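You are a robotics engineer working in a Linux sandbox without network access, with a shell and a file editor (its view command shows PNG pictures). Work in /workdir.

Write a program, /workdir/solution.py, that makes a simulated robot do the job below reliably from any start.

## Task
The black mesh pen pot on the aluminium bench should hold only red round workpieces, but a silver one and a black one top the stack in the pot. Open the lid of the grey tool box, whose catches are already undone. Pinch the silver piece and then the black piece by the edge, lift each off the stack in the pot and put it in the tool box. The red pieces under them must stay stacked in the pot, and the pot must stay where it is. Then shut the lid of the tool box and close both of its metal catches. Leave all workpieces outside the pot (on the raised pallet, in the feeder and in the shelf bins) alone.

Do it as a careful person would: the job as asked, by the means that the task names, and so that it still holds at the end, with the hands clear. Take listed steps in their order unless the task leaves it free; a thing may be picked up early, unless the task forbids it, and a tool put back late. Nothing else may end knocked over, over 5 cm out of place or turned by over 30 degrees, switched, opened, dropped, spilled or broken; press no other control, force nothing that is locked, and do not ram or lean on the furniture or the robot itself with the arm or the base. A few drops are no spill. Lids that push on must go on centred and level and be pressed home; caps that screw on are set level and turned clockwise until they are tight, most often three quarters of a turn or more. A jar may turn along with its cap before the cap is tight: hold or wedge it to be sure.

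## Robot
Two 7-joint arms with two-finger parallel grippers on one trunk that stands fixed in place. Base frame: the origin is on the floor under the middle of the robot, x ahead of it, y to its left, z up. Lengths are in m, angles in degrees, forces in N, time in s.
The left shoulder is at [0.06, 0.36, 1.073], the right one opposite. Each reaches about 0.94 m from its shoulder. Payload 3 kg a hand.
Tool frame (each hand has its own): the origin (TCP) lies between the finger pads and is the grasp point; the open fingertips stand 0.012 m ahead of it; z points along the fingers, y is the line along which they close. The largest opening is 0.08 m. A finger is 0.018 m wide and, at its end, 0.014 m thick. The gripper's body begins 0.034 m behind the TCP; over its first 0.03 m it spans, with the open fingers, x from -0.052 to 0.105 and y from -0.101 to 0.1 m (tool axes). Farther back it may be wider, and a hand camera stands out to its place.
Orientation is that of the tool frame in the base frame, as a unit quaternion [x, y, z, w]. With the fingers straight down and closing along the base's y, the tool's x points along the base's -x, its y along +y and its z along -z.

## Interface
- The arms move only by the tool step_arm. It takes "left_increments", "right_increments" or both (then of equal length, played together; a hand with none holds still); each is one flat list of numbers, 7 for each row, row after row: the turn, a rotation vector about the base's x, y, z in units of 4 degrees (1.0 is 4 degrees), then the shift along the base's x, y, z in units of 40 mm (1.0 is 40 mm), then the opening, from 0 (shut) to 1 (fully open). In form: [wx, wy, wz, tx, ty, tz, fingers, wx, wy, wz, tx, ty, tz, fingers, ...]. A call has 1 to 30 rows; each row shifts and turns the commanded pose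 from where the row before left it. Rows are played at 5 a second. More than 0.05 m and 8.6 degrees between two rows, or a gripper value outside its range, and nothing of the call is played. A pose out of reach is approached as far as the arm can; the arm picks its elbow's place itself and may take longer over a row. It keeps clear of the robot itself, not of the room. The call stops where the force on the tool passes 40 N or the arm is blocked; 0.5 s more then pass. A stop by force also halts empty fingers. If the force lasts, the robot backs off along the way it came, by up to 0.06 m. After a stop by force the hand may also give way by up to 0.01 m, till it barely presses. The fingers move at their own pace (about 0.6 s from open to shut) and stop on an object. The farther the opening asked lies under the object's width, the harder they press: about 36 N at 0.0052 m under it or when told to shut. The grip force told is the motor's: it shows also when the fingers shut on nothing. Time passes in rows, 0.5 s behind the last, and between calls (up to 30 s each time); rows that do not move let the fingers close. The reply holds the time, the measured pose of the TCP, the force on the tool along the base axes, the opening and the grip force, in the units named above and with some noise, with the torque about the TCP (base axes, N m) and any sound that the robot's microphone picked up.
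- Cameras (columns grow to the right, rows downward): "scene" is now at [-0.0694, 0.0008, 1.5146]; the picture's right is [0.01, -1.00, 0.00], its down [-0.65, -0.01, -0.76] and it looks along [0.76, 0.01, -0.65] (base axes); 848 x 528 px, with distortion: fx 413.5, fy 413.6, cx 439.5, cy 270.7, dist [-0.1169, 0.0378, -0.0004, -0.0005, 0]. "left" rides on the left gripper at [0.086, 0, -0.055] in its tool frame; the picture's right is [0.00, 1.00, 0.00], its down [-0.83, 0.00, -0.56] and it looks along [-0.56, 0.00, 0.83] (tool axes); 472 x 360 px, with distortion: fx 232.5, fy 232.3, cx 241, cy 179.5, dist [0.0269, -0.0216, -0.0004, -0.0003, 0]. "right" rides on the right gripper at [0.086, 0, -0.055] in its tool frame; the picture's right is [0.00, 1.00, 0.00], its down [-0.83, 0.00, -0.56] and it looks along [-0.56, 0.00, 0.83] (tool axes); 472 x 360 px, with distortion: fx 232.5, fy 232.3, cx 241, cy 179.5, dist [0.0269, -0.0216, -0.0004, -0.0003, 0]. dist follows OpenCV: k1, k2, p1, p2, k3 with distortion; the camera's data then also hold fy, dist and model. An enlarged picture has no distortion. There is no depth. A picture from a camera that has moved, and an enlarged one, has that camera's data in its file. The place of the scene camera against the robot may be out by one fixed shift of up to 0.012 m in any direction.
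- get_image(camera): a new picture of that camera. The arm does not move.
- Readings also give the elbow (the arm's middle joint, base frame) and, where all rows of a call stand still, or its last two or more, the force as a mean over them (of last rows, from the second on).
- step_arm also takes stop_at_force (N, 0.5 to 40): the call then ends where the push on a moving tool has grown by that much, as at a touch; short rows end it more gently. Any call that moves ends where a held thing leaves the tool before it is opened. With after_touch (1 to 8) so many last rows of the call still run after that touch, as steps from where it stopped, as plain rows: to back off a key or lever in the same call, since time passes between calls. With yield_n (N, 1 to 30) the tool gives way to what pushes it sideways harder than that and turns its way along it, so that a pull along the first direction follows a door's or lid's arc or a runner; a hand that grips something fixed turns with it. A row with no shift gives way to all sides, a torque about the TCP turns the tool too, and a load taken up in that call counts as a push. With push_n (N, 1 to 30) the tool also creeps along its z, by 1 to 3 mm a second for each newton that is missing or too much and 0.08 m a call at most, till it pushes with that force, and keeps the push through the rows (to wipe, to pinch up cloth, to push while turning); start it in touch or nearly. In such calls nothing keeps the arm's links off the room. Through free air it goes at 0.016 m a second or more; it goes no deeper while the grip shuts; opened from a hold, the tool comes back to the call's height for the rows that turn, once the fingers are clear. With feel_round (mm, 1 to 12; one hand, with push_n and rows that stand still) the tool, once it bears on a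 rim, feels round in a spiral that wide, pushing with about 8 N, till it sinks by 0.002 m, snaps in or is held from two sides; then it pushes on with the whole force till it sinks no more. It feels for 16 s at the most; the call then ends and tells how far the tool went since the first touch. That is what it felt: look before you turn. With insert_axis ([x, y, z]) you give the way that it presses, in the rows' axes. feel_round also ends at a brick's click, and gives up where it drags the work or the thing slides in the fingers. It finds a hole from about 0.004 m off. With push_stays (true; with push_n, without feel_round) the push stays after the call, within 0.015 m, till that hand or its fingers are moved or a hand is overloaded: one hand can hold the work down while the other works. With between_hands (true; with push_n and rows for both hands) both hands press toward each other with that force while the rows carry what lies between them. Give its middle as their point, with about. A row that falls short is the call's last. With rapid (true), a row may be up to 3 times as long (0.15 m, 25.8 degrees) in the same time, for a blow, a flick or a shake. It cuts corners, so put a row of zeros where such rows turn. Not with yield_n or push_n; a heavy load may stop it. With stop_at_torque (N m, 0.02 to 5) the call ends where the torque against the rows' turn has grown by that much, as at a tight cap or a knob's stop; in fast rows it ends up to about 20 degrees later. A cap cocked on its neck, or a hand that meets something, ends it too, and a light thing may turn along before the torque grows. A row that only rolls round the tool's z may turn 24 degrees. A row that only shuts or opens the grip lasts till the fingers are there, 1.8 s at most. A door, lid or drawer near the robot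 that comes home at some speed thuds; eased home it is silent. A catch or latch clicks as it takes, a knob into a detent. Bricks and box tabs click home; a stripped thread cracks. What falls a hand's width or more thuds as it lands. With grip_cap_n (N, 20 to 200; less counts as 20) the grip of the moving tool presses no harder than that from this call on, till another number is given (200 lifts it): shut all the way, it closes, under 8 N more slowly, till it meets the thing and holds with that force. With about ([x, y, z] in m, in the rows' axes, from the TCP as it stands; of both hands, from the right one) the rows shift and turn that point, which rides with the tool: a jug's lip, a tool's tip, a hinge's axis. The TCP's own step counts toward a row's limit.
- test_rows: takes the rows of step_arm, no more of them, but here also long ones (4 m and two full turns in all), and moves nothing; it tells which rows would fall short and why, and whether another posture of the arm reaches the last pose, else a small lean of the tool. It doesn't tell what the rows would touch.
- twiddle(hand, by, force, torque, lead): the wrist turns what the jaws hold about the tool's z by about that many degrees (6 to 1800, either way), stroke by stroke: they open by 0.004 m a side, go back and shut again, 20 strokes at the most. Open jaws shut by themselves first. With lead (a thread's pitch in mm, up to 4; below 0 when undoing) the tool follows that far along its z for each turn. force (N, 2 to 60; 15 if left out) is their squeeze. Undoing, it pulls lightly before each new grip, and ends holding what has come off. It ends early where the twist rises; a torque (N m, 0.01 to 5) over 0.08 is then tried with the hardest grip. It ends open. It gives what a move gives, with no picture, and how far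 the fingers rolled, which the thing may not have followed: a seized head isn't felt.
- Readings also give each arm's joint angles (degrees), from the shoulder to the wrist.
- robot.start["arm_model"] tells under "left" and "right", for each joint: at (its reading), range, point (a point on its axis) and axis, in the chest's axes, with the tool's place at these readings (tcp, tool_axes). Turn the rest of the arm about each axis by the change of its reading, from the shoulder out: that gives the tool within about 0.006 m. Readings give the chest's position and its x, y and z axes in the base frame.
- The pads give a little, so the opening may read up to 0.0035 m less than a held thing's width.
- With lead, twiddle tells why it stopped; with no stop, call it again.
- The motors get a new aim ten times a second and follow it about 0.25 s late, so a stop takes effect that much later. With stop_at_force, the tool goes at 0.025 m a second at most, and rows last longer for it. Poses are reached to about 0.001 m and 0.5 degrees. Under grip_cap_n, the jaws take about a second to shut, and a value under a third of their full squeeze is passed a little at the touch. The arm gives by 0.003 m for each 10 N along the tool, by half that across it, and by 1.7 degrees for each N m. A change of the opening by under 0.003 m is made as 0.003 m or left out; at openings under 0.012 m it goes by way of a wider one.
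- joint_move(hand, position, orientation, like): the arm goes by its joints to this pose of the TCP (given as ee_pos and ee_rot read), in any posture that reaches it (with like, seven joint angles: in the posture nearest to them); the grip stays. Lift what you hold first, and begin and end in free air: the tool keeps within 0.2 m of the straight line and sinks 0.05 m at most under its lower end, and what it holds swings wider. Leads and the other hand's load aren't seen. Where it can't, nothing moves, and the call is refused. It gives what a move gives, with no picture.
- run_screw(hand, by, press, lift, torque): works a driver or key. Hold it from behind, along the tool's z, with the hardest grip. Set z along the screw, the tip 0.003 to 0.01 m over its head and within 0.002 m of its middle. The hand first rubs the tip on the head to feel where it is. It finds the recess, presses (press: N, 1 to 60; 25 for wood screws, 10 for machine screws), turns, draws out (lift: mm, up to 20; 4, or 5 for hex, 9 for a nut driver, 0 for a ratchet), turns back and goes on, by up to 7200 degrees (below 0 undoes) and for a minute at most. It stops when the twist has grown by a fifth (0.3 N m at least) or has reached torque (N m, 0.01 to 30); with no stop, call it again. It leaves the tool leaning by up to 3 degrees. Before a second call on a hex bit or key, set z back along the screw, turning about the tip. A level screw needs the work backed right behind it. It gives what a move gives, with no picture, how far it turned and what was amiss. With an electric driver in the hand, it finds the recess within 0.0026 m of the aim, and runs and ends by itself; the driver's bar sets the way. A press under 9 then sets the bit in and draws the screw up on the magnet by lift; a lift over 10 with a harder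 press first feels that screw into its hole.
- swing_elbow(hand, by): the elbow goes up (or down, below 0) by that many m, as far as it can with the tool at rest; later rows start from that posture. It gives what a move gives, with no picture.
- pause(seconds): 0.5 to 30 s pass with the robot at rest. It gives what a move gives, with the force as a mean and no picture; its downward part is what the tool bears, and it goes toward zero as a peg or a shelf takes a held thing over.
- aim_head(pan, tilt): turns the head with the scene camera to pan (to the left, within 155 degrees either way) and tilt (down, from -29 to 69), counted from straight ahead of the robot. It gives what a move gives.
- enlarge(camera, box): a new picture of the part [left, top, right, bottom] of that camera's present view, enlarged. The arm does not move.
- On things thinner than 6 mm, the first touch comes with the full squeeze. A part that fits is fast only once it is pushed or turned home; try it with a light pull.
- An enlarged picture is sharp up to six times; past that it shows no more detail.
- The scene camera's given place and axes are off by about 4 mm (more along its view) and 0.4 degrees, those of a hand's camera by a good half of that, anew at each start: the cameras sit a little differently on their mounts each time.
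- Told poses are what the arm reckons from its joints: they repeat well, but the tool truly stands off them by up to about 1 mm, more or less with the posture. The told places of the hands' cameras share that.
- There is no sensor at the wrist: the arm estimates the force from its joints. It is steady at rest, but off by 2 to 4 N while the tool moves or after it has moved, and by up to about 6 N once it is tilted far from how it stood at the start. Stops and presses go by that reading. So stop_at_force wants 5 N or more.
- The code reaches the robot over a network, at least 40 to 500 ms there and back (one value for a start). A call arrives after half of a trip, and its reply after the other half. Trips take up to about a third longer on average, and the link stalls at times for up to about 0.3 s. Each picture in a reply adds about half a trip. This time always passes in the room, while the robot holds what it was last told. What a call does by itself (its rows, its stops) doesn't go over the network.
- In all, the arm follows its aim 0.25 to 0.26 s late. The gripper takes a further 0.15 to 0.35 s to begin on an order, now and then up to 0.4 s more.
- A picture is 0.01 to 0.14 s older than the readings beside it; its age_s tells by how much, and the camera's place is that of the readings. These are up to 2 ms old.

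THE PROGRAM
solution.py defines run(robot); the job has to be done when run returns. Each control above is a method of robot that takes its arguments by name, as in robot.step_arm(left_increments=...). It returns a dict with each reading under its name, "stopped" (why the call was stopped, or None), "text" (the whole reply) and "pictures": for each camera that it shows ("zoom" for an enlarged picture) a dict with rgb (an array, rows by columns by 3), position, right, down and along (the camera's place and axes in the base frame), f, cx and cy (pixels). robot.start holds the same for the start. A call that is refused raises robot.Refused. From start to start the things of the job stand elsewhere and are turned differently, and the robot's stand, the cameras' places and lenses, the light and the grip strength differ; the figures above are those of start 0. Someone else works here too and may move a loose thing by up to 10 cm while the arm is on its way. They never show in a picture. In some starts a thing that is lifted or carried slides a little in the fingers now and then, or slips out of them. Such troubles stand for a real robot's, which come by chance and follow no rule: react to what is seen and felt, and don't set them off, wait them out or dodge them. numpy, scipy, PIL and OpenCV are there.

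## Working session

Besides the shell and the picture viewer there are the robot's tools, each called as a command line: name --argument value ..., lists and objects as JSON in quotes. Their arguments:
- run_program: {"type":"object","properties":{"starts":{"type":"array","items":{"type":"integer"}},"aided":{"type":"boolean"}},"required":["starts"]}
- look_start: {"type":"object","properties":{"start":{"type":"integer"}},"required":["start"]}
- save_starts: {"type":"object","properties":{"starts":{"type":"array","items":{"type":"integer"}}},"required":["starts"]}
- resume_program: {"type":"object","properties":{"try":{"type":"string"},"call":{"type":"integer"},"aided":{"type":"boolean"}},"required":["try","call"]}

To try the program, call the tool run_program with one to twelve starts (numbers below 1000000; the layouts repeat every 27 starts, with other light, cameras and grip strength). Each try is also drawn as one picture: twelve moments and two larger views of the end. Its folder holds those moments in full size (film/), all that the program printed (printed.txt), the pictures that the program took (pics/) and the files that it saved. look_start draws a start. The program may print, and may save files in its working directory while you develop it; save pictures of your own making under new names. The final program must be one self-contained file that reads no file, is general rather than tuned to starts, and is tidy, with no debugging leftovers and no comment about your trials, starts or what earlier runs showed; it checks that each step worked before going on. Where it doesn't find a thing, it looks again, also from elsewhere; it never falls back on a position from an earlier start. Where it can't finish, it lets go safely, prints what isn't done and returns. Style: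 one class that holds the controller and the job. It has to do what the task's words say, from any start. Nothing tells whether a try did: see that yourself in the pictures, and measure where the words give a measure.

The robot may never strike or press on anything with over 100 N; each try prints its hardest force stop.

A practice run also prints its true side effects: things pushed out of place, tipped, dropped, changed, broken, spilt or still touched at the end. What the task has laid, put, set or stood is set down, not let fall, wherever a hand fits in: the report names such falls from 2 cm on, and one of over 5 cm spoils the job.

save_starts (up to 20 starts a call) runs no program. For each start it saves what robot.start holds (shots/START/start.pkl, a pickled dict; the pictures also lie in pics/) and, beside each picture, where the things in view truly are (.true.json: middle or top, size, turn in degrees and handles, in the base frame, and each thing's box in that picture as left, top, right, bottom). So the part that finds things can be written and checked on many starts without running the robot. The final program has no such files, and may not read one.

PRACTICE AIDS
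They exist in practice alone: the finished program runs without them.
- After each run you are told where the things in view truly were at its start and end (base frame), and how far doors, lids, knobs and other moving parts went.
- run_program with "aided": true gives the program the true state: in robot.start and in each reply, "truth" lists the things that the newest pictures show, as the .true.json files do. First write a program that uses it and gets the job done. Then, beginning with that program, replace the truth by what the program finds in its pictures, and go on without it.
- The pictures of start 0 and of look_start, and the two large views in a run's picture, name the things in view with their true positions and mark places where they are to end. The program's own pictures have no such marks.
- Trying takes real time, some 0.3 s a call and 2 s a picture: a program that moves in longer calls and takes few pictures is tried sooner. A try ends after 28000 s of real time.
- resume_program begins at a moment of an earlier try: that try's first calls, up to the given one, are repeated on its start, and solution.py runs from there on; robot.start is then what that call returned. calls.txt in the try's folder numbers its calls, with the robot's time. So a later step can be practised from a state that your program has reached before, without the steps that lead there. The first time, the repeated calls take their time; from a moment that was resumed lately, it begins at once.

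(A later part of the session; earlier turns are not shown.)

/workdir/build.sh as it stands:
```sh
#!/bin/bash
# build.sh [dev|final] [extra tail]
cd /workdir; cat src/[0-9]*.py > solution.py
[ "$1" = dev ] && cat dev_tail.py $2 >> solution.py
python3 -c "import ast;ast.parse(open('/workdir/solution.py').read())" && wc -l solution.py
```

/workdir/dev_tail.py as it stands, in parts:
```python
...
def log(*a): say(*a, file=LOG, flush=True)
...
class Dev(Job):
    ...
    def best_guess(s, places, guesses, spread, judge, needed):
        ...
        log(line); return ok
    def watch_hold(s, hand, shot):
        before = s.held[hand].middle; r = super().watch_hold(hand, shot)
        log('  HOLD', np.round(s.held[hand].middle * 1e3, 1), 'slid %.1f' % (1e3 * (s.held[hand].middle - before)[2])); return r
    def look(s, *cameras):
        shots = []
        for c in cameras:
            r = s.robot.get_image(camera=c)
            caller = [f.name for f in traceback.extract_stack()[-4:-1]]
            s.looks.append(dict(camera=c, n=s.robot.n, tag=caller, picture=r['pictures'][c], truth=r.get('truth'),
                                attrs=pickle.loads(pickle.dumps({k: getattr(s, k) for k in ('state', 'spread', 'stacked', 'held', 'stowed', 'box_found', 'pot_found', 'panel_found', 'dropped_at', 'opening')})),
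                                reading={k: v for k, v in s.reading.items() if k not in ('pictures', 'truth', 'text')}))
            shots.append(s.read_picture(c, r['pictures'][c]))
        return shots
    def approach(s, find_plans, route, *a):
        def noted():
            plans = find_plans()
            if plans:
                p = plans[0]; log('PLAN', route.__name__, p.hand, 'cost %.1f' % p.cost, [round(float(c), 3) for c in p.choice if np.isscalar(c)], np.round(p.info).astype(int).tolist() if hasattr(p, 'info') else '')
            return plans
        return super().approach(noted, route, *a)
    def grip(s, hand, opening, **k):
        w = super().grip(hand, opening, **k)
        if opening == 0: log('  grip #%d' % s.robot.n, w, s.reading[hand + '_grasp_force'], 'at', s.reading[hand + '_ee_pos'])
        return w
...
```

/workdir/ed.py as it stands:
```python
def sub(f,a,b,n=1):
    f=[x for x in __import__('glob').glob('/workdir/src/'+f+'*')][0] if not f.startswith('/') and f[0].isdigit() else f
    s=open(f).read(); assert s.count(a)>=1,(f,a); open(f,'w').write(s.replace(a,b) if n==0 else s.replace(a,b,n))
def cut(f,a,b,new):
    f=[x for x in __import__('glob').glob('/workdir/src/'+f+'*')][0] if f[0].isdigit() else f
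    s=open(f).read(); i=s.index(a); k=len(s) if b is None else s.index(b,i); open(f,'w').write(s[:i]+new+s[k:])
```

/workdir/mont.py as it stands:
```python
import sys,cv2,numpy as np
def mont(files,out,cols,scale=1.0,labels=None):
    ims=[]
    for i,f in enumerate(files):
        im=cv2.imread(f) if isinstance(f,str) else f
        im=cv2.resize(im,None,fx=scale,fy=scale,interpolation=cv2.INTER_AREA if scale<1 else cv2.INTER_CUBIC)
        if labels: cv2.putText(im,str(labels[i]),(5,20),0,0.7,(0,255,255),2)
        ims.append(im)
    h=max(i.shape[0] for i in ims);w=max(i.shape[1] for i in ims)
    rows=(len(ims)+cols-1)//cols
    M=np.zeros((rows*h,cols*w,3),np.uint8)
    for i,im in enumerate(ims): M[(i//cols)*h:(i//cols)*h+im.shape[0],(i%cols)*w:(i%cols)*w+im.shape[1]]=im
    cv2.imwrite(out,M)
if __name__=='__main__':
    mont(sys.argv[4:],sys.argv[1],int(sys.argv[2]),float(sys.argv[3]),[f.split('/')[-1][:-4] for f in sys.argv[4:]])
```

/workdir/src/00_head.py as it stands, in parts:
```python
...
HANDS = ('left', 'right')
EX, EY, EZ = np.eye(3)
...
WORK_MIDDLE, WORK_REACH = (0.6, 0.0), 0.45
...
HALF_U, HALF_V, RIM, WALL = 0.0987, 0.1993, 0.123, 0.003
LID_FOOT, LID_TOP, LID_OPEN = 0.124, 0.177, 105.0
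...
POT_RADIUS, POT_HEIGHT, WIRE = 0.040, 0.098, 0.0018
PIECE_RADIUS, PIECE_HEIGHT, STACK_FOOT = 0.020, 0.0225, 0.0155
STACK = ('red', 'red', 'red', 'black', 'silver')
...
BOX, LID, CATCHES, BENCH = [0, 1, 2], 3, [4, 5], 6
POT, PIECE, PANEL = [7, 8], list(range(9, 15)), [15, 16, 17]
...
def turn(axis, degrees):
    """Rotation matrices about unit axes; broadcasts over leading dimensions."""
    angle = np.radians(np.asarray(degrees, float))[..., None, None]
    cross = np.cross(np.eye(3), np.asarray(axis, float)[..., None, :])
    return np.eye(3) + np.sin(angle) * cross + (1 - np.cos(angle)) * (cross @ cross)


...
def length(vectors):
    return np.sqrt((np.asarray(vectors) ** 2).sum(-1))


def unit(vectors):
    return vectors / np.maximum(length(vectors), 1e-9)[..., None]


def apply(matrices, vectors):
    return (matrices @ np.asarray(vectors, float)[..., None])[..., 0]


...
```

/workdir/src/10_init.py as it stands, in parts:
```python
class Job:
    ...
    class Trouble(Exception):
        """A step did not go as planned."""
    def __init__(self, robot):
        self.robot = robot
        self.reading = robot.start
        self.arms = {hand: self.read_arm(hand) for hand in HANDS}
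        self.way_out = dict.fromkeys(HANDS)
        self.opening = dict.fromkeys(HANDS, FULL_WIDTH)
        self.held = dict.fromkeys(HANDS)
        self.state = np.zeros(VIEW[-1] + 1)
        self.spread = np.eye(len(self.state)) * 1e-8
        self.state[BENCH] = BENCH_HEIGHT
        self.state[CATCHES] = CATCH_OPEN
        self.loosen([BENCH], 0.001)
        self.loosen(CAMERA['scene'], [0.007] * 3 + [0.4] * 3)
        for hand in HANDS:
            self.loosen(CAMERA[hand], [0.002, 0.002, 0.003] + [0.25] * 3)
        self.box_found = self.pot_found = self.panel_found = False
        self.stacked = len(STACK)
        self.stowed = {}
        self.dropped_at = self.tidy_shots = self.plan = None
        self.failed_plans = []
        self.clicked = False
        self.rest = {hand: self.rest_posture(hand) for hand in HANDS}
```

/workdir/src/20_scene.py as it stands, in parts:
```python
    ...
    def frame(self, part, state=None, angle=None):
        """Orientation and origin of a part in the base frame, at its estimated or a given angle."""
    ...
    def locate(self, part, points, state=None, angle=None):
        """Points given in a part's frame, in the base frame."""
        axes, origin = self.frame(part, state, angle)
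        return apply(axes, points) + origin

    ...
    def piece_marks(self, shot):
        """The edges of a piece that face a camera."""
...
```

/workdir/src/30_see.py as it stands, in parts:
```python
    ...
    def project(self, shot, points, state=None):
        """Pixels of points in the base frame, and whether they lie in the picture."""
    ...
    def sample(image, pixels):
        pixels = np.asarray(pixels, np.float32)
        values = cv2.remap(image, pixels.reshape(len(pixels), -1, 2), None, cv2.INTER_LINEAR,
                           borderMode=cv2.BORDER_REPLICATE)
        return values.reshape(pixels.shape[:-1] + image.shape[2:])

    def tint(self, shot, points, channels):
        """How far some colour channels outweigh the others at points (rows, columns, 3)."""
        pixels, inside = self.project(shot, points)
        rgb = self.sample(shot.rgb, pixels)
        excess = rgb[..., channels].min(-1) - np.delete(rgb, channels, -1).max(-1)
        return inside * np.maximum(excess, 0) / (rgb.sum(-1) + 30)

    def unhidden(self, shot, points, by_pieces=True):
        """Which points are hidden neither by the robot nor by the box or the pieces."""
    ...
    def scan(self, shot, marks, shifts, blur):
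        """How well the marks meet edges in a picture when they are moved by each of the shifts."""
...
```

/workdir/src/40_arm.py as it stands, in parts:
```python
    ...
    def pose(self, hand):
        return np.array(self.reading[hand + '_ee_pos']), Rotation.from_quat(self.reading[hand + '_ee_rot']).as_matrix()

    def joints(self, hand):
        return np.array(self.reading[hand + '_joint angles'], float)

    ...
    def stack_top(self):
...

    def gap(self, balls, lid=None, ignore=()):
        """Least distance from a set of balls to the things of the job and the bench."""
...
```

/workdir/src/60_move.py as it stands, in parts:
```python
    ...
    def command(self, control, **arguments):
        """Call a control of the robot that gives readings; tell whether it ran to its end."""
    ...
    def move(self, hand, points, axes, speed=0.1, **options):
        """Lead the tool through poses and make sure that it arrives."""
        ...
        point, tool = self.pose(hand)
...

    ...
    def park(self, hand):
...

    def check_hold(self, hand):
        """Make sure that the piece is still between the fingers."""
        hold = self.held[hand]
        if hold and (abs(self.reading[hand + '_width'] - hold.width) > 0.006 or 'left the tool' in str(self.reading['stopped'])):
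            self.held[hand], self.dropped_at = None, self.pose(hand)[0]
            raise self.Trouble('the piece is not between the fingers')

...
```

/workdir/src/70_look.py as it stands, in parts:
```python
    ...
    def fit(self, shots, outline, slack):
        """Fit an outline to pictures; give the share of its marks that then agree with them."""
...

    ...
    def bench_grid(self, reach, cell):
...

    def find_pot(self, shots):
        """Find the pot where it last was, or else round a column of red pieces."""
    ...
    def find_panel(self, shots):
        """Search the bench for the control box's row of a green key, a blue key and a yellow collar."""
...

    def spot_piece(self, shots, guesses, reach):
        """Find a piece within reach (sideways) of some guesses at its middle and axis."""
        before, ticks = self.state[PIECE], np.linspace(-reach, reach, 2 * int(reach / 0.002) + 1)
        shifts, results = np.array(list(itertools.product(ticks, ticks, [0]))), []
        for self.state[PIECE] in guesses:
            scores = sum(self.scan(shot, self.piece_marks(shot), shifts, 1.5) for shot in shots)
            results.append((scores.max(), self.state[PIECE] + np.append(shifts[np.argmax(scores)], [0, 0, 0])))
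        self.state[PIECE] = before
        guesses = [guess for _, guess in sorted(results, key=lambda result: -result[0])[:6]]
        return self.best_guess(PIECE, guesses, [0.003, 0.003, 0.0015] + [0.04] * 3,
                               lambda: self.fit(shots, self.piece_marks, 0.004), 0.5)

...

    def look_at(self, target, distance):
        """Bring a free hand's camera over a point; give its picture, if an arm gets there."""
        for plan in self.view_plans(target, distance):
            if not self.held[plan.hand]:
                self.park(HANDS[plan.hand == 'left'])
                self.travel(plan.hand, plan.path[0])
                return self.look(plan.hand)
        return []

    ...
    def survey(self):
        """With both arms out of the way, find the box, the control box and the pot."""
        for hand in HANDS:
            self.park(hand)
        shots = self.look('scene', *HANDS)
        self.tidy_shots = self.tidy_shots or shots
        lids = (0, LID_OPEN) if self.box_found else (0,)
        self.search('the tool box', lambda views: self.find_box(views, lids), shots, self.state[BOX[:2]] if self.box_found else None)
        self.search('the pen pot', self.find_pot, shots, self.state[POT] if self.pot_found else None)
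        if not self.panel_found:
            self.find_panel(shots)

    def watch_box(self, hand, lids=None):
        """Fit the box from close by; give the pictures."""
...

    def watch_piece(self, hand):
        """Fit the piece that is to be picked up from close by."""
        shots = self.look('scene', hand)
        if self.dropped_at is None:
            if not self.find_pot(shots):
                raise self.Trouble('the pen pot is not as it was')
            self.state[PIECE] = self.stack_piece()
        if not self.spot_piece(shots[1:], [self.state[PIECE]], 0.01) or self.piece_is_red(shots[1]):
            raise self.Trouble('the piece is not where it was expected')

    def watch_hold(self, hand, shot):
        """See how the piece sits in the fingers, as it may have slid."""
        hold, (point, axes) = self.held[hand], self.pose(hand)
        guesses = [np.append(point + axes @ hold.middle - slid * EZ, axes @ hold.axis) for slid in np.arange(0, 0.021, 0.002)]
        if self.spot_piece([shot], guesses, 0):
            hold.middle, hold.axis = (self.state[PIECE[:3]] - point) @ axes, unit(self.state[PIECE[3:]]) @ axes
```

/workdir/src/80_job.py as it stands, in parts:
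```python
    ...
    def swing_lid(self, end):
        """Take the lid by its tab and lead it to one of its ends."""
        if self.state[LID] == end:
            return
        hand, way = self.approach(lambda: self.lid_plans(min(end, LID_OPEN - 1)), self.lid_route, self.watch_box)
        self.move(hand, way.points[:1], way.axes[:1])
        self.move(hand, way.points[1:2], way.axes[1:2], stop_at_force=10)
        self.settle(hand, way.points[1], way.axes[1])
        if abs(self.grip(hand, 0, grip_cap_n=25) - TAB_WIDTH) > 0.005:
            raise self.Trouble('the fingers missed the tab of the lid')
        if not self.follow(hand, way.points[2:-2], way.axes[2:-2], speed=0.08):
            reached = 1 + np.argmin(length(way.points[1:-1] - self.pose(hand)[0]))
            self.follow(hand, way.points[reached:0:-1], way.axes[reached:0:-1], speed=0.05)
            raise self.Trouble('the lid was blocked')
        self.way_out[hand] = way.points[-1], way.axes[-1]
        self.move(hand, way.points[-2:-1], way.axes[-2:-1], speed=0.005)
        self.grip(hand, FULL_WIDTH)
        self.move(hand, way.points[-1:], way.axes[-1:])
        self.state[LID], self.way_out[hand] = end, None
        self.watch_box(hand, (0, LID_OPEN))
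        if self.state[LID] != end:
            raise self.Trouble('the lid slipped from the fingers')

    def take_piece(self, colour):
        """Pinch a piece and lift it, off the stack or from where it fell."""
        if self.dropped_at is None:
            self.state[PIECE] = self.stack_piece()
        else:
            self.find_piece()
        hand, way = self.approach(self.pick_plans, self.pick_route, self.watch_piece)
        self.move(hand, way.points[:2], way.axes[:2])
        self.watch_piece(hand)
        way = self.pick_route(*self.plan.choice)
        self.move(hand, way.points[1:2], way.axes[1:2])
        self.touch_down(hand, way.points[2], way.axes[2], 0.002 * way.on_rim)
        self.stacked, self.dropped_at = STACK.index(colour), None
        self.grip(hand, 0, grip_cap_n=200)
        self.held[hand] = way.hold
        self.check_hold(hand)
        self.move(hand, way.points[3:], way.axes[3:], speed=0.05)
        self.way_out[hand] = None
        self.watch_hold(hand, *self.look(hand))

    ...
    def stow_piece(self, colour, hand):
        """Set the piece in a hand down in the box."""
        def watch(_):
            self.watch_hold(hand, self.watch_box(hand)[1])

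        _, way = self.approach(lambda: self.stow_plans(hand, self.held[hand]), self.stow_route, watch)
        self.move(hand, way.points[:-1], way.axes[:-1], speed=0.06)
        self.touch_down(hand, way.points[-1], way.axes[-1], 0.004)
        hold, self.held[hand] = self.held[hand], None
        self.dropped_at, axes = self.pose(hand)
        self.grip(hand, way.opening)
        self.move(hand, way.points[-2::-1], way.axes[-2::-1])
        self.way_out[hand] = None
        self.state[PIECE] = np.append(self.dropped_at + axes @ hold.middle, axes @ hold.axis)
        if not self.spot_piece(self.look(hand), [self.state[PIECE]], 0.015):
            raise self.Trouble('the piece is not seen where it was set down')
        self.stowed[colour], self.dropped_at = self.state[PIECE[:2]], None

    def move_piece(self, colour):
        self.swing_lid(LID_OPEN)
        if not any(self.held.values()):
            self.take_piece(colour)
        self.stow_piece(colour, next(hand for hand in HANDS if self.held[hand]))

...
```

```bash
cd /workdir; head -20 runs/015_start15/log.txt; for s in 0 12 4; do head -9 runs/015_start$s/log.txt | cut -c1-130; done
```

```text
box #10 t=10 ok [0.79, 0.6, 0.6] err [3.1 1. ] 0.2 lid 0/-0.0 catches [100.0, 100.0]
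pot #10 t=10 ok [0.67, 0.66, 0.66] at [0.527 0.26  0.897] err [-2.6  0.4 -0.4] true tilt 0
PLAN lid_route right cost 0.7 [104.0, 0.0, 50.0, -20.0, 0.07] [21, 134, 190, 31]
box #15 t=22 ok [0.86] err [1.3 1.3] 0.1 lid 0/-0.0 catches [100.0, 100.0]
  grip #18 0.07 23.6 at [0.6583, -0.092, 0.9107]
box #24 t=43 ok [0.77, 0.42, 0.27] err [-0.3  1.6] 0.3 lid 105/105.0 catches [100.0, 100.0]
>>> While trying to open the lid: the lid slipped from the fingers.
box #29 t=49 ok [0.73, 0.4, 0.15] err [1.3 0.7] 0.3 lid 105/105.0 catches [100.0, 100.0]
pot #29 t=49 ok [0.69, 0.69, 0.69] at [0.529 0.259 0.896] err [-1.4 -1.4 -0.5] true tilt 0
PLAN lid_route right cost 0.1 [104.0, 0.0, 41.0, -20.0, 0.07] [38, 156, 138, 49]
box #34 t=58 ok [0.78] err [-0.5  1.4] 0.2 lid 105/105.0 catches [100.0, 100.0]
  grip #38 0.0696 22.8 at [0.467, 0.1073, 1.1157]
box #44 t=75 ok [0.81, 0.4, 0.3] err [-0.   2.1] -0.1 lid 105/105.0 catches [100.0, 100.0]
>>> While trying to open the lid: the lid slipped from the fingers.
box #50 t=82 ok [0.74, 0.39, 0.16] err [1.1 1.3] -0.1 lid 105/105.0 catches [100.0, 100.0]
pot #50 t=82 ok [0.7, 0.7, 0.7] at [0.529 0.258 0.897] err [-1.  -1.6 -0.5] true tilt 0
PLAN lid_route left cost 0.5 [104.0, 180.0, 41.0, -20.0, 0.07] [38, 154, 100, 31]
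box #54 t=88 ok [0.79] err [1.1 1.5] -0.1 lid 105/105.0 catches [100.0, 100.0]
  grip #59 0.07 22.9 at [0.465, 0.1079, 1.1151]
box #65 t=105 ok [0.77, 0.29, 0.24] err [1.  1.1] 0.1 lid 105/105.0 catches [100.0, 100.0]
box #10 t=9 ok [0.85, 0.68, 0.47] err [-0.4  2.8] -0.3 lid 0/-0.0 catches [100.0, 100.0]
pot #10 t=9 ok [0.68, 0.68, 0.29] at [0.576 0.158 0.897] err [-4.2 -1.7 -0.4] true tilt 0
PLAN lid_route right cost 1.6 [104.0, 0.0, 50.0, -5.0, 0.07] [21, 135, 134, 19]
  travel posture off by 3.1 [ 3.  0. -3.  0. -0. -1. -0.]
box #14 t=17 ok [0.81] err [0.8 1.4] -0.3 lid 0/-0.0 catches [100.0, 100.0]
  grip #18 0.0699 21.7 at [0.5079, -0.2941, 0.9104]
box #24 t=36 ok [0.69, 0.56] err [-0.4  0.2] 0.4 lid 105/105.0 catches [100.0, 100.0]
>>> While trying to open the lid: the lid slipped from the fingers.
box #30 t=42 ok [0.74, 0.47] err [0.5 0.8] 0.1 lid 105/105.0 catches [100.0, 100.0]
box #10 t=12 ok [0.92, 0.82, 0.67] err [2.1 0.7] -0.1 lid 0/-0.0 catches [100.0, 100.0]
pot #10 t=12 ok [0.73, 0.72, 0.72] at [0.479 0.209 0.897] err [-1.5 -0.6  0.1] true tilt 0
PLAN lid_route right cost 0.9 [104.0, 0.0, 50.0, -20.0, 0.07] [21, 135, 102, 49]
box #15 t=24 ok [0.9] err [1.7 0.8] -0.2 lid 0/-0.0 catches [100.0, 100.0]
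  grip #20 0.0699 26.6 at [0.563, -0.2433, 0.9111]
box #26 t=48 ok [0.74, 0.47, 0.25] err [0.7 1.7] 0.2 lid 105/105.0 catches [100.0, 100.0]
>>> While trying to open the lid: the lid slipped from the fingers.
box #33 t=58 ok [0.81, 0.43, 0.25] err [0.8 0.3] 0.2 lid 105/105.0 catches [100.0, 100.0]
pot #33 t=58 ok [0.73, 0.73, 0.73] at [0.478 0.208 0.897] err [-1.6 -2.  -0. ] true tilt 0
box #10 t=10 ok [0.86, 0.79, 0.48] err [0.3 1.3] 0.1 lid -0/-0.0 catches [100.0, 100.0]
pot #10 t=10 ok [0.72, 0.72, 0.25] at [0.478 0.211 0.897] err [-2.   0.8 -0.2] true tilt 0
PLAN lid_route right cost 1.7 [104.0, 180.0, 34.0, -20.0, 0.07] [21, 124, 133, 14]
box #15 t=19 ok [0.78] err [0.9 1.4] 0.2 lid 0/-0.0 catches [100.0, 100.0]
  grip #20 0.07 24.3 at [0.3599, -0.0789, 0.9137]
box #26 t=38 ok [0.7, 0.37, 0.19] err [ 1.2 -0.2] -0.1 lid 105/105.0 catches [100.0, 100.0]
>>> While trying to open the lid: the lid slipped from the fingers.
box #31 t=45 ok [0.73, 0.46, 0.15] err [ 1.2 -0.1] -0.0 lid 105/105.0 catches [100.0, 100.0]
pot #31 t=45 ok [0.7, 0.7, 0.7] at [0.478 0.21  0.896] err [-1.7  0.4 -0.6] true tilt 0
```

```bash
cd /workdir; python3 - <<'EOF'
from ed import *
sub('80',"if self.state[LID] == end:","if round(self.state[LID]) == end:")
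sub('80',"if self.state[LID] != end:","if round(self.state[LID]) != end:")
EOF
./build.sh dev; cat > lg.sh <<'EOF'
#!/bin/bash
# compact log view
for d in "$@"; do echo "== $d"; sed -e 's/ catches \[.*//; s/true tilt/tt/; s/  */ /g' runs/$d/log.txt | cut -c1-150; done
EOF
chmod +x lg.sh
```

```text
1381 solution.py
```

run_program --starts '[15,12]' --aided true

```text
start 15: the program ran to its end; ended at 208 s after 130 calls; force stops 0; side effects: none; picture: runs/016_start15/film.png
truly, at the start (base frame, m): tool box lid middle [0.581, -0.008, 0.946], turned to -0.0 degrees (shut 0.0, open 105.0); round workpiece middle [0.53, 0.26, 0.897], turned -90.0 degrees; tool box middle [0.582, -0.009, 0.841], turned 133.0 degrees; round workpiece middle [0.53, 0.26, 0.874], turned -90.0 degrees; tool box left catch middle [0.588, -0.179, 0.861], turned to 100.0 degrees (shut 0.0, open 100.0); tool box right catch middle [0.751, -0.025, 0.861], turned to 100.0 degrees (shut 0.0, open 100.0); round workpiece middle [0.53, 0.26, 0.852], turned -90.0 degrees
truly, at the end (base frame, m): tool box lid middle [0.575, -0.007, 0.946], turned to -0.0 degrees (shut 0.0, open 105.0); round workpiece middle [0.66, 0.008, 0.795], turned -100.0 degrees; tool box middle [0.577, -0.009, 0.841], turned 133.0 degrees; round workpiece middle [0.568, 0.044, 0.795], turned 86.0 degrees; tool box left catch middle [0.568, -0.164, 0.901], turned to 0.0 degrees (shut 0.0, open 100.0); tool box right catch middle [0.732, -0.011, 0.901], turned to 0.0 degrees (shut 0.0, open 100.0); round workpiece middle [0.533, 0.262, 0.852], turned -90.0 degrees
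truly, parts that move: tool box lid turns from 0 (shut) to 105 (open) degrees: -0 at the start, -0 to 105 on the way, -0 at the end; tool box left catch turns from 0 (shut) to 100 (open) degrees: 100 at the start, -0 to 100 on the way, 0 at the end; tool box right catch turns from 0 (shut) to 100 (open) degrees: 100 at the start, -0 to 100 on the way, 0 at the end; emergency stop button slides from 0 (shut) to 6 (open) mm: 0 at the start, 0 to 0 on the way, 0 at the end; TEST key slides from 0 (shut) to 2 (open) mm: -0 at the start, -0 to -0 on the way, -0 at the end; FEED key slides from 0 (shut) to 2 (open) mm: -0 at the start, -0 to -0 on the way, -0 at the end; main switch turns from 0 (shut) to 90 (open) degrees: 0 at the start, 0 to 0 on the way, 0 at the end; feeder pusher slides from 0 (shut) to 75 (open) mm: 0 at the start, 0 to 0 on the way, 0 at the end
The job is done.

start 12: the program ran to its end; ended at 94 s after 51 calls; force stops 0; side effects: none; picture: runs/016_start12/film.png
truly, at the start (base frame, m): tool box lid middle [0.52, -0.137, 0.946], turned to -0.0 degrees (shut 0.0, open 105.0); round workpiece middle [0.48, 0.21, 0.897], turned -90.0 degrees; tool box middle [0.521, -0.139, 0.841], turned 113.0 degrees; round workpiece middle [0.48, 0.21, 0.874], turned -90.0 degrees; tool box left catch middle [0.466, -0.3, 0.861], turned to 100.0 degrees (shut 0.0, open 100.0); tool box right catch middle [0.673, -0.214, 0.861], turned to 100.0 degrees (shut 0.0, open 100.0); round workpiece middle [0.48, 0.21, 0.852], turned -90.0 degrees
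truly, at the end (base frame, m): tool box lid middle [0.454, 0.022, 0.994], turned to 105.0 degrees (shut 0.0, open 105.0); round workpiece middle [0.462, 0.199, 0.882], turned -48.0 degrees; tool box middle [0.52, -0.139, 0.841], turned 112.0 degrees; round workpiece middle [0.493, 0.219, 0.874], turned -90.0 degrees; tool box left catch middle [0.465, -0.3, 0.861], turned to 100.0 degrees (shut 0.0, open 100.0); tool box right catch middle [0.672, -0.215, 0.861], turned to 100.0 degrees (shut 0.0, open 100.0); round workpiece middle [0.484, 0.212, 0.852], turned -90.0 degrees
truly, parts that move: tool box lid turns from 0 (shut) to 105 (open) degrees: -0 at the start, -0 to 105 on the way, 105 at the end; tool box left catch turns from 0 (shut) to 100 (open) degrees: 100 at the start, 100 to 100 on the way, 100 at the end; tool box right catch turns from 0 (shut) to 100 (open) degrees: 100 at the start, 100 to 100 on the way, 100 at the end; emergency stop button slides from 0 (shut) to 6 (open) mm: 0 at the start, 0 to 0 on the way, 0 at the end; TEST key slides from 0 (shut) to 2 (open) mm: -0 at the start, -0 to -0 on the way, -0 at the end; FEED key slides from 0 (shut) to 2 (open) mm: -0 at the start, -0 to -0 on the way, -0 at the end; main switch turns from 0 (shut) to 90 (open) degrees: 0 at the start, 0 to 0 on the way, 0 at the end; top bench drawer unit drawer slides from 0 (shut) to 455 (open) mm: 0 at the start, 0 to 0 on the way, 0 at the end
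While trying to put the silver piece in the box: the piece is not between the fingers.
Traceback (most recent call last):
  File "solution.py", line 1377, in run
    job.work()
    ~~~~~~~~^^
  File "solution.py", line 1269, in work
    while steps and self.attempt(*steps[0]):
                    ~~~~~~~~~~~~^^^^^^^^^^^
  File "solution.py", line 1245, in attempt
    step(*arguments)
    ~~~~^^^^^^^^^^^^
  File "solution.py", line 1219, in move_piece
    self.take_piece(colour)
    ~~~~~~~~~~~~~~~^^^^^^^^
  File "solution.py", line 1171, in take_piece
    self.find_piece()
    ~~~~~~~~~~~~~~~^^
  File "solution.py", line 1067, in find_piece
    raise SystemExit('dropped')
SystemExit: dropped
```

```bash
cd /workdir; ./lg.sh 016_start15 016_start12; ls runs/016_start12/pics | grep png | tr '\n' ' '
```

```text
== 016_start15
box #10 t=10 ok [0.79, 0.69, 0.6] err [3.1 0.8] 0.2 lid 0/-0.0
pot #10 t=10 ok [0.66, 0.66, 0.65] at [0.527 0.261 0.897] err [-2.8 0.6 -0.5] tt 0
PLAN lid_route right cost 0.7 [104.0, 0.0, 50.0, -20.0, 0.07] [21, 134, 190, 31]
box #15 t=21 ok [0.87] err [1.3 1.1] 0.1 lid 0/-0.0
 grip #19 0.07 23.4 at [0.6588, -0.0917, 0.9106]
box #25 t=42 ok [0.78, 0.41, 0.28] err [-0.3 1. ] 0.4 lid 105/105.0
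PLAN pick_route right cost 11.7 [320.0, 24.0] [7, 34, 86, 11]
pot #34 t=58 ok [0.63, 0.61] at [0.529 0.261 0.897] err [-0.8 1.2 -0.5] tt 0
piece #34 t=58 ok [0.78] at [0.531 0.259 0.896] tilt 0 err [ 0.7 -0.6 -0.7] tt 0
pot #38 t=61 ok [0.55, 0.54] at [0.53 0.261 0.897] err [-0.2 0.7 -0.5] tt 0
piece #38 t=61 ok [0.82] at [0.53 0.26 0.897] tilt 1 err [ 0.3 0.2 -0.3] tt 0
 grip #41 0.0392 37.6 at [0.5302, 0.2603, 0.9032]
piece #43 t=70 ok [0.78, 0.55, 0.4] at [0.509 0.279 0.965] tilt 0 err [ 0.9 -0.4 0.4] tt 1
 HOLD [2. 0.6 5.5] slid -0.7
PLAN stow_route right cost 4.4 [-0.04, -0.075, 180.0, 8.0, 0.0] [8, 30, 189, 25]
box #51 t=80 ok [0.77] err [0.4 1.3] 0.3 lid 105/105.0
piece #51 t=80 ok [0.75, 0.73, 0.65] at [0.653 0.02 0.948] tilt 16 err [0.8 1.1 0.4] tt 15
 HOLD [2.1 0.8 6.1] slid 0.6
 #53 step_arm t=86.4 stopped in row 6 (right hand): the force on the tool changed by as much as was asked; the commanded pose now lies on the row's li
piece #57 t=91 ok [0.69] at [0.663 0.008 0.8 ] tilt 15 err [0.2 1.3 4.6] tt 0
PLAN pick_route right cost 10.7 [320.0, 24.0] [10, 32, 91, 10]
 travel posture off by 4.0 [-1. -2. 4. 1. -4. -1. 1.]
pot #65 t=104 ok [0.63, 0.61] at [0.53 0.261 0.874] err [-0.2 0.7 0. ] tt 0
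piece #65 t=104 ok [0.7] at [0.532 0.258 0.874] tilt 0 err [ 1.7 -1.7 -0.3] tt 0
pot #68 t=106 ok [0.51, 0.51] at [0.53 0.261 0.874] err [ 0.3 0.5 -0. ] tt 0
piece #68 t=106 ok [0.73] at [0.531 0.259 0.874] tilt 0 err [ 0.9 -0.9 0.2] tt 0
 grip #73 0.0392 38.2 at [0.5307, 0.2585, 0.8922]
piece #75 t=116 ok [0.7, 0.67, 0.42] at [0.51 0.277 0.936] tilt 0 err [ 0.7 -0.1 -0.7] tt 1
 HOLD [ 7.5 0.4 16.7] slid 0.0
PLAN stow_route right cost 3.0 [0.04, -0.03, 0.0, 16.0, 0.0] [6, 41, 194, 53]
box #84 t=129 ok [0.74] err [0.9 1.8] 0.3 lid 105/105.0
piece #84 t=129 ok [0.69, 0.68, 0.66] at [0.585 0.024 0.945] tilt 8 err [-1.1 -1.5 1.1] tt 4
 HOLD [ 8. 2.2 16.9] slid 0.1
 #86 step_arm t=135.7 stopped in row 6 (right hand): the force on the tool changed by as much as was asked; the commanded pose now lies on the row's l
piece #90 t=140 ok [0.62] at [0.573 0.039 0.797] tilt 7 err [ 2.3 -4. 1.8] tt 0
PLAN lid_route right cost 0.8 [0.0, 0.0, 50.0, -5.0, 0.07] [21, 134, 192, 39]
box #94 t=144 ok [0.76] err [-0.6 1.4] 0.3 lid 105/105.0
 grip #99 0.07 23.3 at [0.4687, 0.1061, 1.1144]
box #105 t=165 ok [0.75, 0.3, 0.18] err [0.2 0.8] 0.1 lid 0/-0.0
PLAN catch_route right cost 1.2 [4.0, 0.0, 34.0, 0.0, 0.0] [17, 88, 217, 56]
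box #108 t=169 ok [0.85] err [-0.3 1.1] 0.1 lid 0/-0.0
 grip #109 0.0 29.7 at [0.6395, -0.2404, 0.9123]
 #112 step_arm t=180.2 heard: click
box #115 t=181 ok [0.83] err [-0.1 1.3] -0.1 lid 0/-0.0
PLAN catch_route right cost 4.4 [5.0, 180.0, 41.0, -16.0, 1.0] [5, 80, 204, 30]
box #120 t=190 ok [0.85] err [0.3 1. ] -0.0 lid 0/-0.0
 #124 step_arm t=199.9 heard: click
box #127 t=201 ok [0.87] err [0.2 0.6] 0.2 lid 0/-0.0
>>> The job is done.
END t=208 calls 130 cpu 25
== 016_start12
box #10 t=12 ok [0.9, 0.81, 0.68] err [2.2 0.7] -0.1 lid 0/-0.0
pot #10 t=12 ok [0.71, 0.71, 0.71] at [0.479 0.209 0.897] err [-1.4 -0.5 0.1] tt 0
PLAN lid_route right cost 0.9 [104.0, 0.0, 50.0, -20.0, 0.07] [21, 135, 102, 49]
box #15 t=24 ok [0.9] err [1.8 0.7] -0.3 lid 0/-0.0
 grip #20 0.0699 26.2 at [0.5634, -0.2427, 0.9117]
box #26 t=48 ok [0.75, 0.47, 0.26] err [1.1 1.3] 0.1 lid 105/105.0
PLAN pick_route right cost 3.5 [130.0, 0.0] [26, 53, 53, 34]
pot #31 t=62 ok [0.69, 0.69, 0.68] at [0.479 0.209 0.897] err [-1.4 -1.3 0.2] tt 0
piece #31 t=62 ok [0.8] at [0.479 0.21 0.897] tilt 0 err [-1.4 0.2 -0.2] tt 0
pot #35 t=66 ok [0.74, 0.74, 0.74] at [0.48 0.209 0.897] err [-0.4 -1.3 0.2] tt 0
piece #35 t=66 ok [0.81] at [0.479 0.21 0.897] tilt 0 err [-0.6 0.2 -0.2] tt 0
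 grip #39 0.0393 43.5 at [0.4797, 0.2102, 0.9009]
piece #41 t=77 ok [0.8, 0.8, 0.36] at [0.477 0.21 0.97 ] tilt 1 err [-1.6 0.7 -0.3] tt 0
 HOLD [-0.9 0.8 5.4] slid 1.4
PLAN stow_route right cost 1.8 [0.04, -0.03, 0.0, 8.0, 0.0] [11, 52, 206, 45]
 #42 joint_move t=79.6 heard: thud / stopped (right hand): the held thing left the tool; the commanded pose is now the measured one
>>> While trying to put the silver piece in the box: the piece is not between the fingers.
box #51 t=93 ok [0.81, 0.43, 0.26] err [1.3 0.3] 0.1 lid 105/105.0
pot #51 t=93 ok [0.71, 0.71, 0.7] at [0.478 0.208 0.875] err [-14.6 -11.2 0.5] tt 0
>>> Traceback (most recent call last):
 File "solution.py", line 1377, in run
 job.work()
 ~~~~~~~~^^
 File "solution.py", line 1269, in work
 while steps and self.attempt(*steps[0]):
 ~~~~~~~~~~~~^^^^^^^^^^^
 File "solution.py", line 1245, in attempt
 step(*arguments)
 ~~~~^^^^^^^^^^^^
 File "solution.py", line 1219, in move_piece
 self.take_piece(colour)
 ~~~~~~~~~~~~~~~^^^^^^^^
 File "solution.py", line 1171, in take_piece
 self.find_piece()
 ~~~~~~~~~~~~~~~^^
 File "solution.py", line 1067, in find_piece
 raise SystemExit('dropped')
SystemExit: dropped

END t=93 calls 51 cpu 17
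000_left.png 000_right.png 000_scene.png 001_left.png 002_right.png 009_scene.png 010_left.png 011_right.png 016_scene.png 017_right.png 030_scene.png 031_right.png 036_scene.png 037_right.png 040_scene.png 041_right.png 048_right.png 059_scene.png 060_left.png 061_right.png 
```

```bash
cd /workdir; ls runs/016_start12/film; python3 - <<'EOF'
from mont import *
d='runs/016_start12/pics/'
ims=[cv2.imread(d+'041_right.png'),cv2.imread(d+'048_right.png')]
s=cv2.imread(d+'059_scene.png'); ims.append(cv2.resize(s[200:380,230:466],None,fx=2,fy=2,interpolation=cv2.INTER_CUBIC))
ims+=[cv2.imread(d+'060_left.png'),cv2.imread(d+'061_right.png'),cv2.resize(s,(472,294))]
mont(ims,'v/a.png',3)
EOF
sed -n 38,52p runs/016_start12/calls.txt | cut -c1-200
```

```text
00_0s.png
01_12s.png
02_20s.png
03_31s.png
04_41s.png
05_48s.png
06_58s.png
07_66s.png
08_72s.png
09_85s.png
10_91s.png
11_94s.png
38 72.0 s step_arm
39 73.9 s step_arm
40 76.6 s step_arm
41 76.9 s get_image
42 79.6 s joint_move
43 83.2 s step_arm
44 85.1 s joint_move
45 86.9 s joint_move
46 88.9 s joint_move
47 90.7 s joint_move
48 92.7 s joint_move
49 93.0 s get_image
50 93.5 s get_image
51 94.0 s get_image
```

View /workdir/v/a.png

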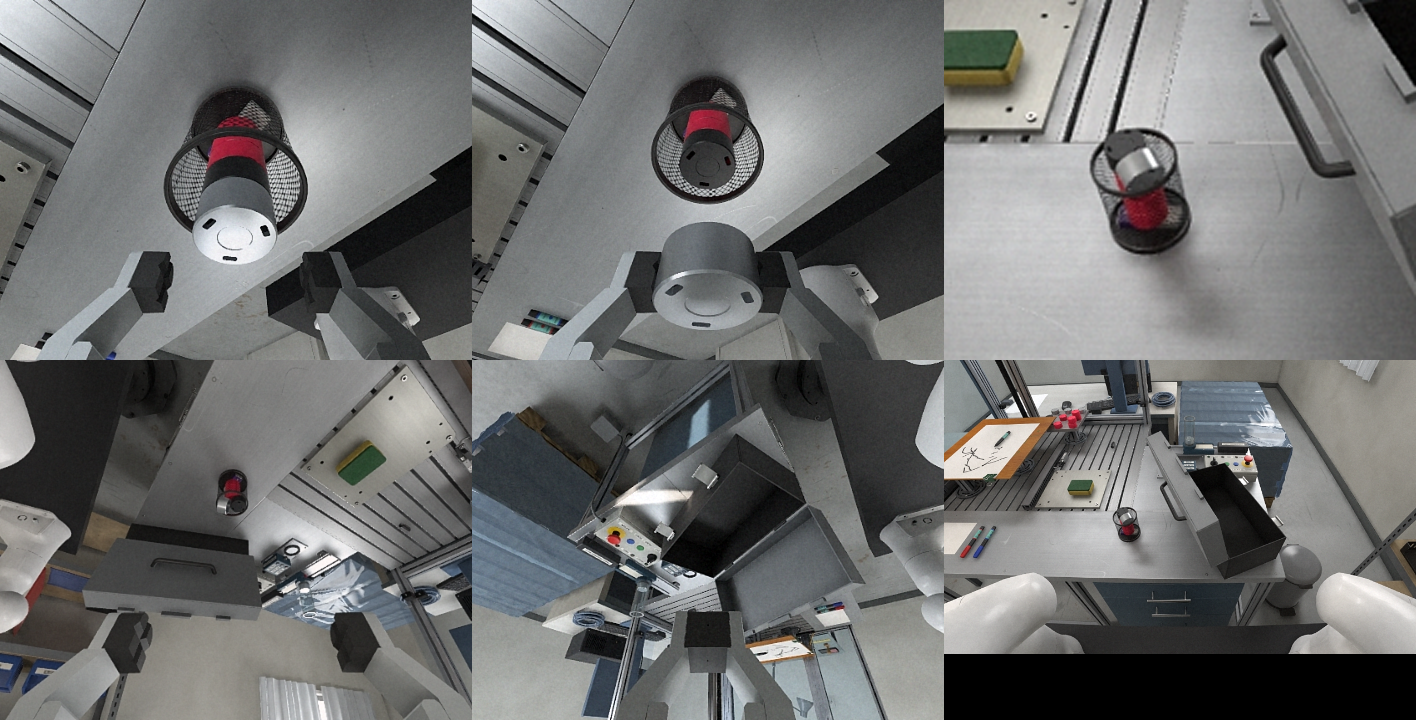

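```bash
cd /workdir; python3 - <<'EOF'
from ed import *
cut('70',"    def spot_piece","    def look_at(",'''    def spot_piece(self, shots, guesses, reach, needed=0.5):
        """Find a piece within reach (sideways) of some guesses at its middle and axis."""
        before, results = self.state[PIECE], []
        pixel = length(shots[0].eye - guesses[0][:3]) / shots[0].focal[0]
        ticks = np.linspace(-reach, reach, 2 * int(reach / max(2 * pixel, 0.002)) + 1)
        shifts = np.array(list(itertools.product(ticks, ticks, [0])))
        for self.state[PIECE] in guesses:
            scores = self.scan(shots[0], self.piece_marks(shots[0]), shifts, 1.5)
            results.append((scores.max(), self.state[PIECE] + np.append(shifts[np.argmax(scores)], [0, 0, 0])))
        self.state[PIECE] = before
        guesses = [guess for _, guess in sorted(results, key=lambda result: -result[0])[:12]]
        return self.best_guess(PIECE, guesses, [0.003, 0.003, 0.002] + [0.08] * 3,
                               lambda: self.fit(shots, self.piece_marks, 0.004), needed)

    def stack_piece(self):
        """Middle and axis of the piece that tops the stack."""
        return np.append(self.locate('pot', (self.stack_top() - PIECE_HEIGHT / 2) * EZ), EZ)

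    def resting_poses(self, place, levels, tilts=(0, 90)):
        """Middles and axes of a piece that rests at a place, at some levels over the bench."""
        poses = []
        for level, tilt in itertools.product(levels, np.radians(tilts)):
            middle = self.state[BENCH] + level + PIECE_HEIGHT / 2 * np.cos(tilt) + PIECE_RADIUS * np.sin(tilt)
            yaws = np.linspace(0, np.pi if tilt > 1.5 else 2 * np.pi, 1 + int(12 * np.sin(tilt)), endpoint=False)
            poses += [(*place, middle, np.sin(tilt) * np.cos(yaw), np.sin(tilt) * np.sin(yaw), np.cos(tilt)) for yaw in yaws]
        return np.array(poses)

    def piece_colour(self, shot):
        """The colour of the piece in question, from the part of it that faces a camera."""
        axes, middle = self.frame('piece')
        across = unit(np.cross(shot.eye - middle, shot.axes[0]))
        spokes = apply(turn(unit(shot.eye - middle), np.arange(0, 360, 15)), across)
        points = middle + np.array([0.004, 0.007, 0.01])[:, None, None] * spokes
        if np.median(self.tint(shot, points, [0])) > 0.12:
            return 'red'
        level = np.percentile(self.sample(shot.rgb, self.project(shot, points)[0]).mean(-1), 80)
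        return 'silver' if level > 100 else 'black'

    def changes(self, shots):
        """Places on the bench that look different from before the piece fell, the clearest first."""
        grid = self.bench_grid(WORK_REACH + 0.1, 0.008) + 0.015 * EZ
        points = grid.reshape(-1, 3)
        pot = np.c_[self.locate('pot', np.outer((0.02, 0.05, 0.08, 0.11), EZ)), np.full(4, POT_RADIUS + 0.008)]
        total, views = np.zeros(len(points)), np.zeros(len(points))
        for shot, tidy in zip(shots, self.tidy_shots):
            change = shot.shade - tidy.shade
            change = cv2.GaussianBlur(np.abs(change - cv2.GaussianBlur(change, (0, 0), 8)), (0, 0), 3)
            pixels, seen = self.project(shot, points)
            shot.robot = np.vstack([shot.robot, pot])
            for part in np.array_split(np.flatnonzero(seen), 10):
                seen[part] = self.unhidden(shot, points[part])
            total += seen * np.minimum(self.sample(change, pixels[None])[0], 0.2)
            views += seen
        scores = total / (views + 0.5) * (self.gap(np.c_[points, 0 * total][:, None], ignore=['bench']) > 0.008)
        scores[(np.abs((points - self.frame('body')[1]) @ self.frame('body')[0])[:, :2] < [HALF_U, HALF_V]).all(1)] = 0
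        places = []
        while scores.max() > 0.04 and len(places) < 4:
            places.append(points[np.argmax(scores), :2])
            log('   change', np.round(places[-1], 3), np.round(scores.max(), 3))
            scores[length(points[:, :2] - places[-1]) < 0.06] = 0
        return places

    def inspect(self, colour, place, levels, tilts, reach, distance=0.22):
        """Look for a piece at a place from above."""
        guesses = self.resting_poses(place, levels, tilts)
        shots = self.look_at(guesses[0, :3], distance)
        return bool(shots) and self.spot_piece(shots, guesses, reach, 0.55) and self.piece_colour(shots[0]) == colour

    def find_piece(self, colour):
        """Look for a piece that has fallen: on the bench, on the pot and in the box."""
        for hand in HANDS:
            self.park(hand)
        for place in self.changes(self.look('scene', *HANDS)):
            if self.inspect(colour, place, (0, 0.008, 0.016), (0, 25, 65, 90), 0.03):
                return
        if self.inspect(colour, self.state[POT], self.stack_top() + np.arange(-0.024, 0.017, 0.008), range(0, 91, 18), 0.035):
            return
        for v in (0, -0.12, 0.12):
            if self.inspect(colour, self.locate('body', v * EY)[:2], [WALL], (0, 90), 0.08, 0.3):
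                return
        raise self.Trouble(f'the {colour} piece was not found')

''')
sub('70',"        self.tidy_shots = self.tidy_shots or shots\n","")
sub('70',"""            self.find_panel(shots)
""","""            self.find_panel(shots)
        return shots
""")
cut('70',"    def watch_piece","    def watch_hold",'''    def watch_piece(self, hand, colour):
        """Fit the piece that is to be picked up from close by."""
        shots = self.look('scene', hand)
        if not self.fallen:
            if not self.find_pot(shots):
                raise self.Trouble('the pen pot is not as it was')
            self.state[PIECE] = self.stack_piece()
        if not self.spot_piece(shots[1:], [self.state[PIECE]], 0.02) or self.piece_colour(shots[1]) == 'red':
            self.stacked, self.fallen = STACK.index(colour), True
            raise self.Trouble(f'the {colour} piece is not where it was expected')

''')
sub('10',"self.dropped_at = self.tidy_shots = self.plan = None","self.tidy_shots = self.plan = None")
sub('10',"self.clicked = False","self.clicked = self.fallen = False")
sub('60',"self.held[hand], self.dropped_at = None, self.pose(hand)[0]","self.held[hand], self.way_out[hand], self.fallen = None, None, True")
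sub('80',"""        if self.dropped_at is None:
            self.state[PIECE] = self.stack_piece()
        else:
            self.find_piece()
        hand, way = self.approach(self.pick_plans, self.pick_route, self.watch_piece)
        self.move(hand, way.points[:2], way.axes[:2])
        self.watch_piece(hand)
""","""        if self.fallen:
            self.find_piece(colour)
        else:
            self.state[PIECE] = self.stack_piece()
        hand, way = self.approach(self.pick_plans, self.pick_route, lambda hand: self.watch_piece(hand, colour))
        self.move(hand, way.points[:2], way.axes[:2])
        self.watch_piece(hand, colour)
""")
sub('80',"self.stacked, self.dropped_at = STACK.index(colour), None","self.stacked = STACK.index(colour)")
sub('80',"""        hold, self.held[hand] = self.held[hand], None
        self.dropped_at, axes = self.pose(hand)
""","""        hold, (point, axes) = self.held[hand], self.pose(hand)
        self.held[hand], self.fallen = None, True
""")
sub('80',"np.append(self.dropped_at + axes @ hold.middle","np.append(point + axes @ hold.middle")
sub('80',"self.stowed[colour], self.dropped_at = self.state[PIECE[:2]], None","self.stowed[colour], self.fallen = self.state[PIECE[:2]], False")
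sub('80',"""        self.swing_lid(LID_OPEN)
        if not any""","""        self.swing_lid(LID_OPEN)
        self.tidy_shots = self.tidy_shots or self.survey()
        if not any""")
sub('dev_tail.py',"'dropped_at'","'fallen'")
sub('dev_tail.py',"    def look(s, *cameras):","""    def piece_colour(s, shot):
        c = super().piece_colour(shot); log('  colour', c); return c
    def look(s, *cameras):""")
EOF
cat > drop_tail.py <<'EOF'


TRIES = 12
_swing, _take = Dev.swing, Dev.take_piece
def take_piece(s, colour):
    if not hasattr(s, 'rng'): s.rng = np.random.default_rng(int(abs(s.state[0]) * 1e6)); s.drops = {'silver': 2, 'black': 2}
    _take(s, colour)
    s.drop_in = None
    if s.drops[colour]:
        s.drops[colour] -= 1; s.drop_in = int(s.rng.choice([0, 0, 1, 1, 2, 3]))
def swing(s, hand, goal, *a):
    if s.held[hand] and s.drop_in is not None:
        if s.drop_in == 0:
            q = s.joints(hand); _swing(s, hand, q + s.rng.uniform(0.02, 0.9) * (goal - q))
            log('DROP at', np.round(s.pose(hand)[0], 3)); s.drop_in = None
            s.grip(hand, 0.06); s.command('pause', seconds=2); s.check_hold(hand)
        s.drop_in -= 1
    return _swing(s, hand, goal, *a)
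Dev.swing, Dev.take_piece = swing, take_piece
EOF
./build.sh dev drop_tail.py
```

```text
1462 solution.py
```

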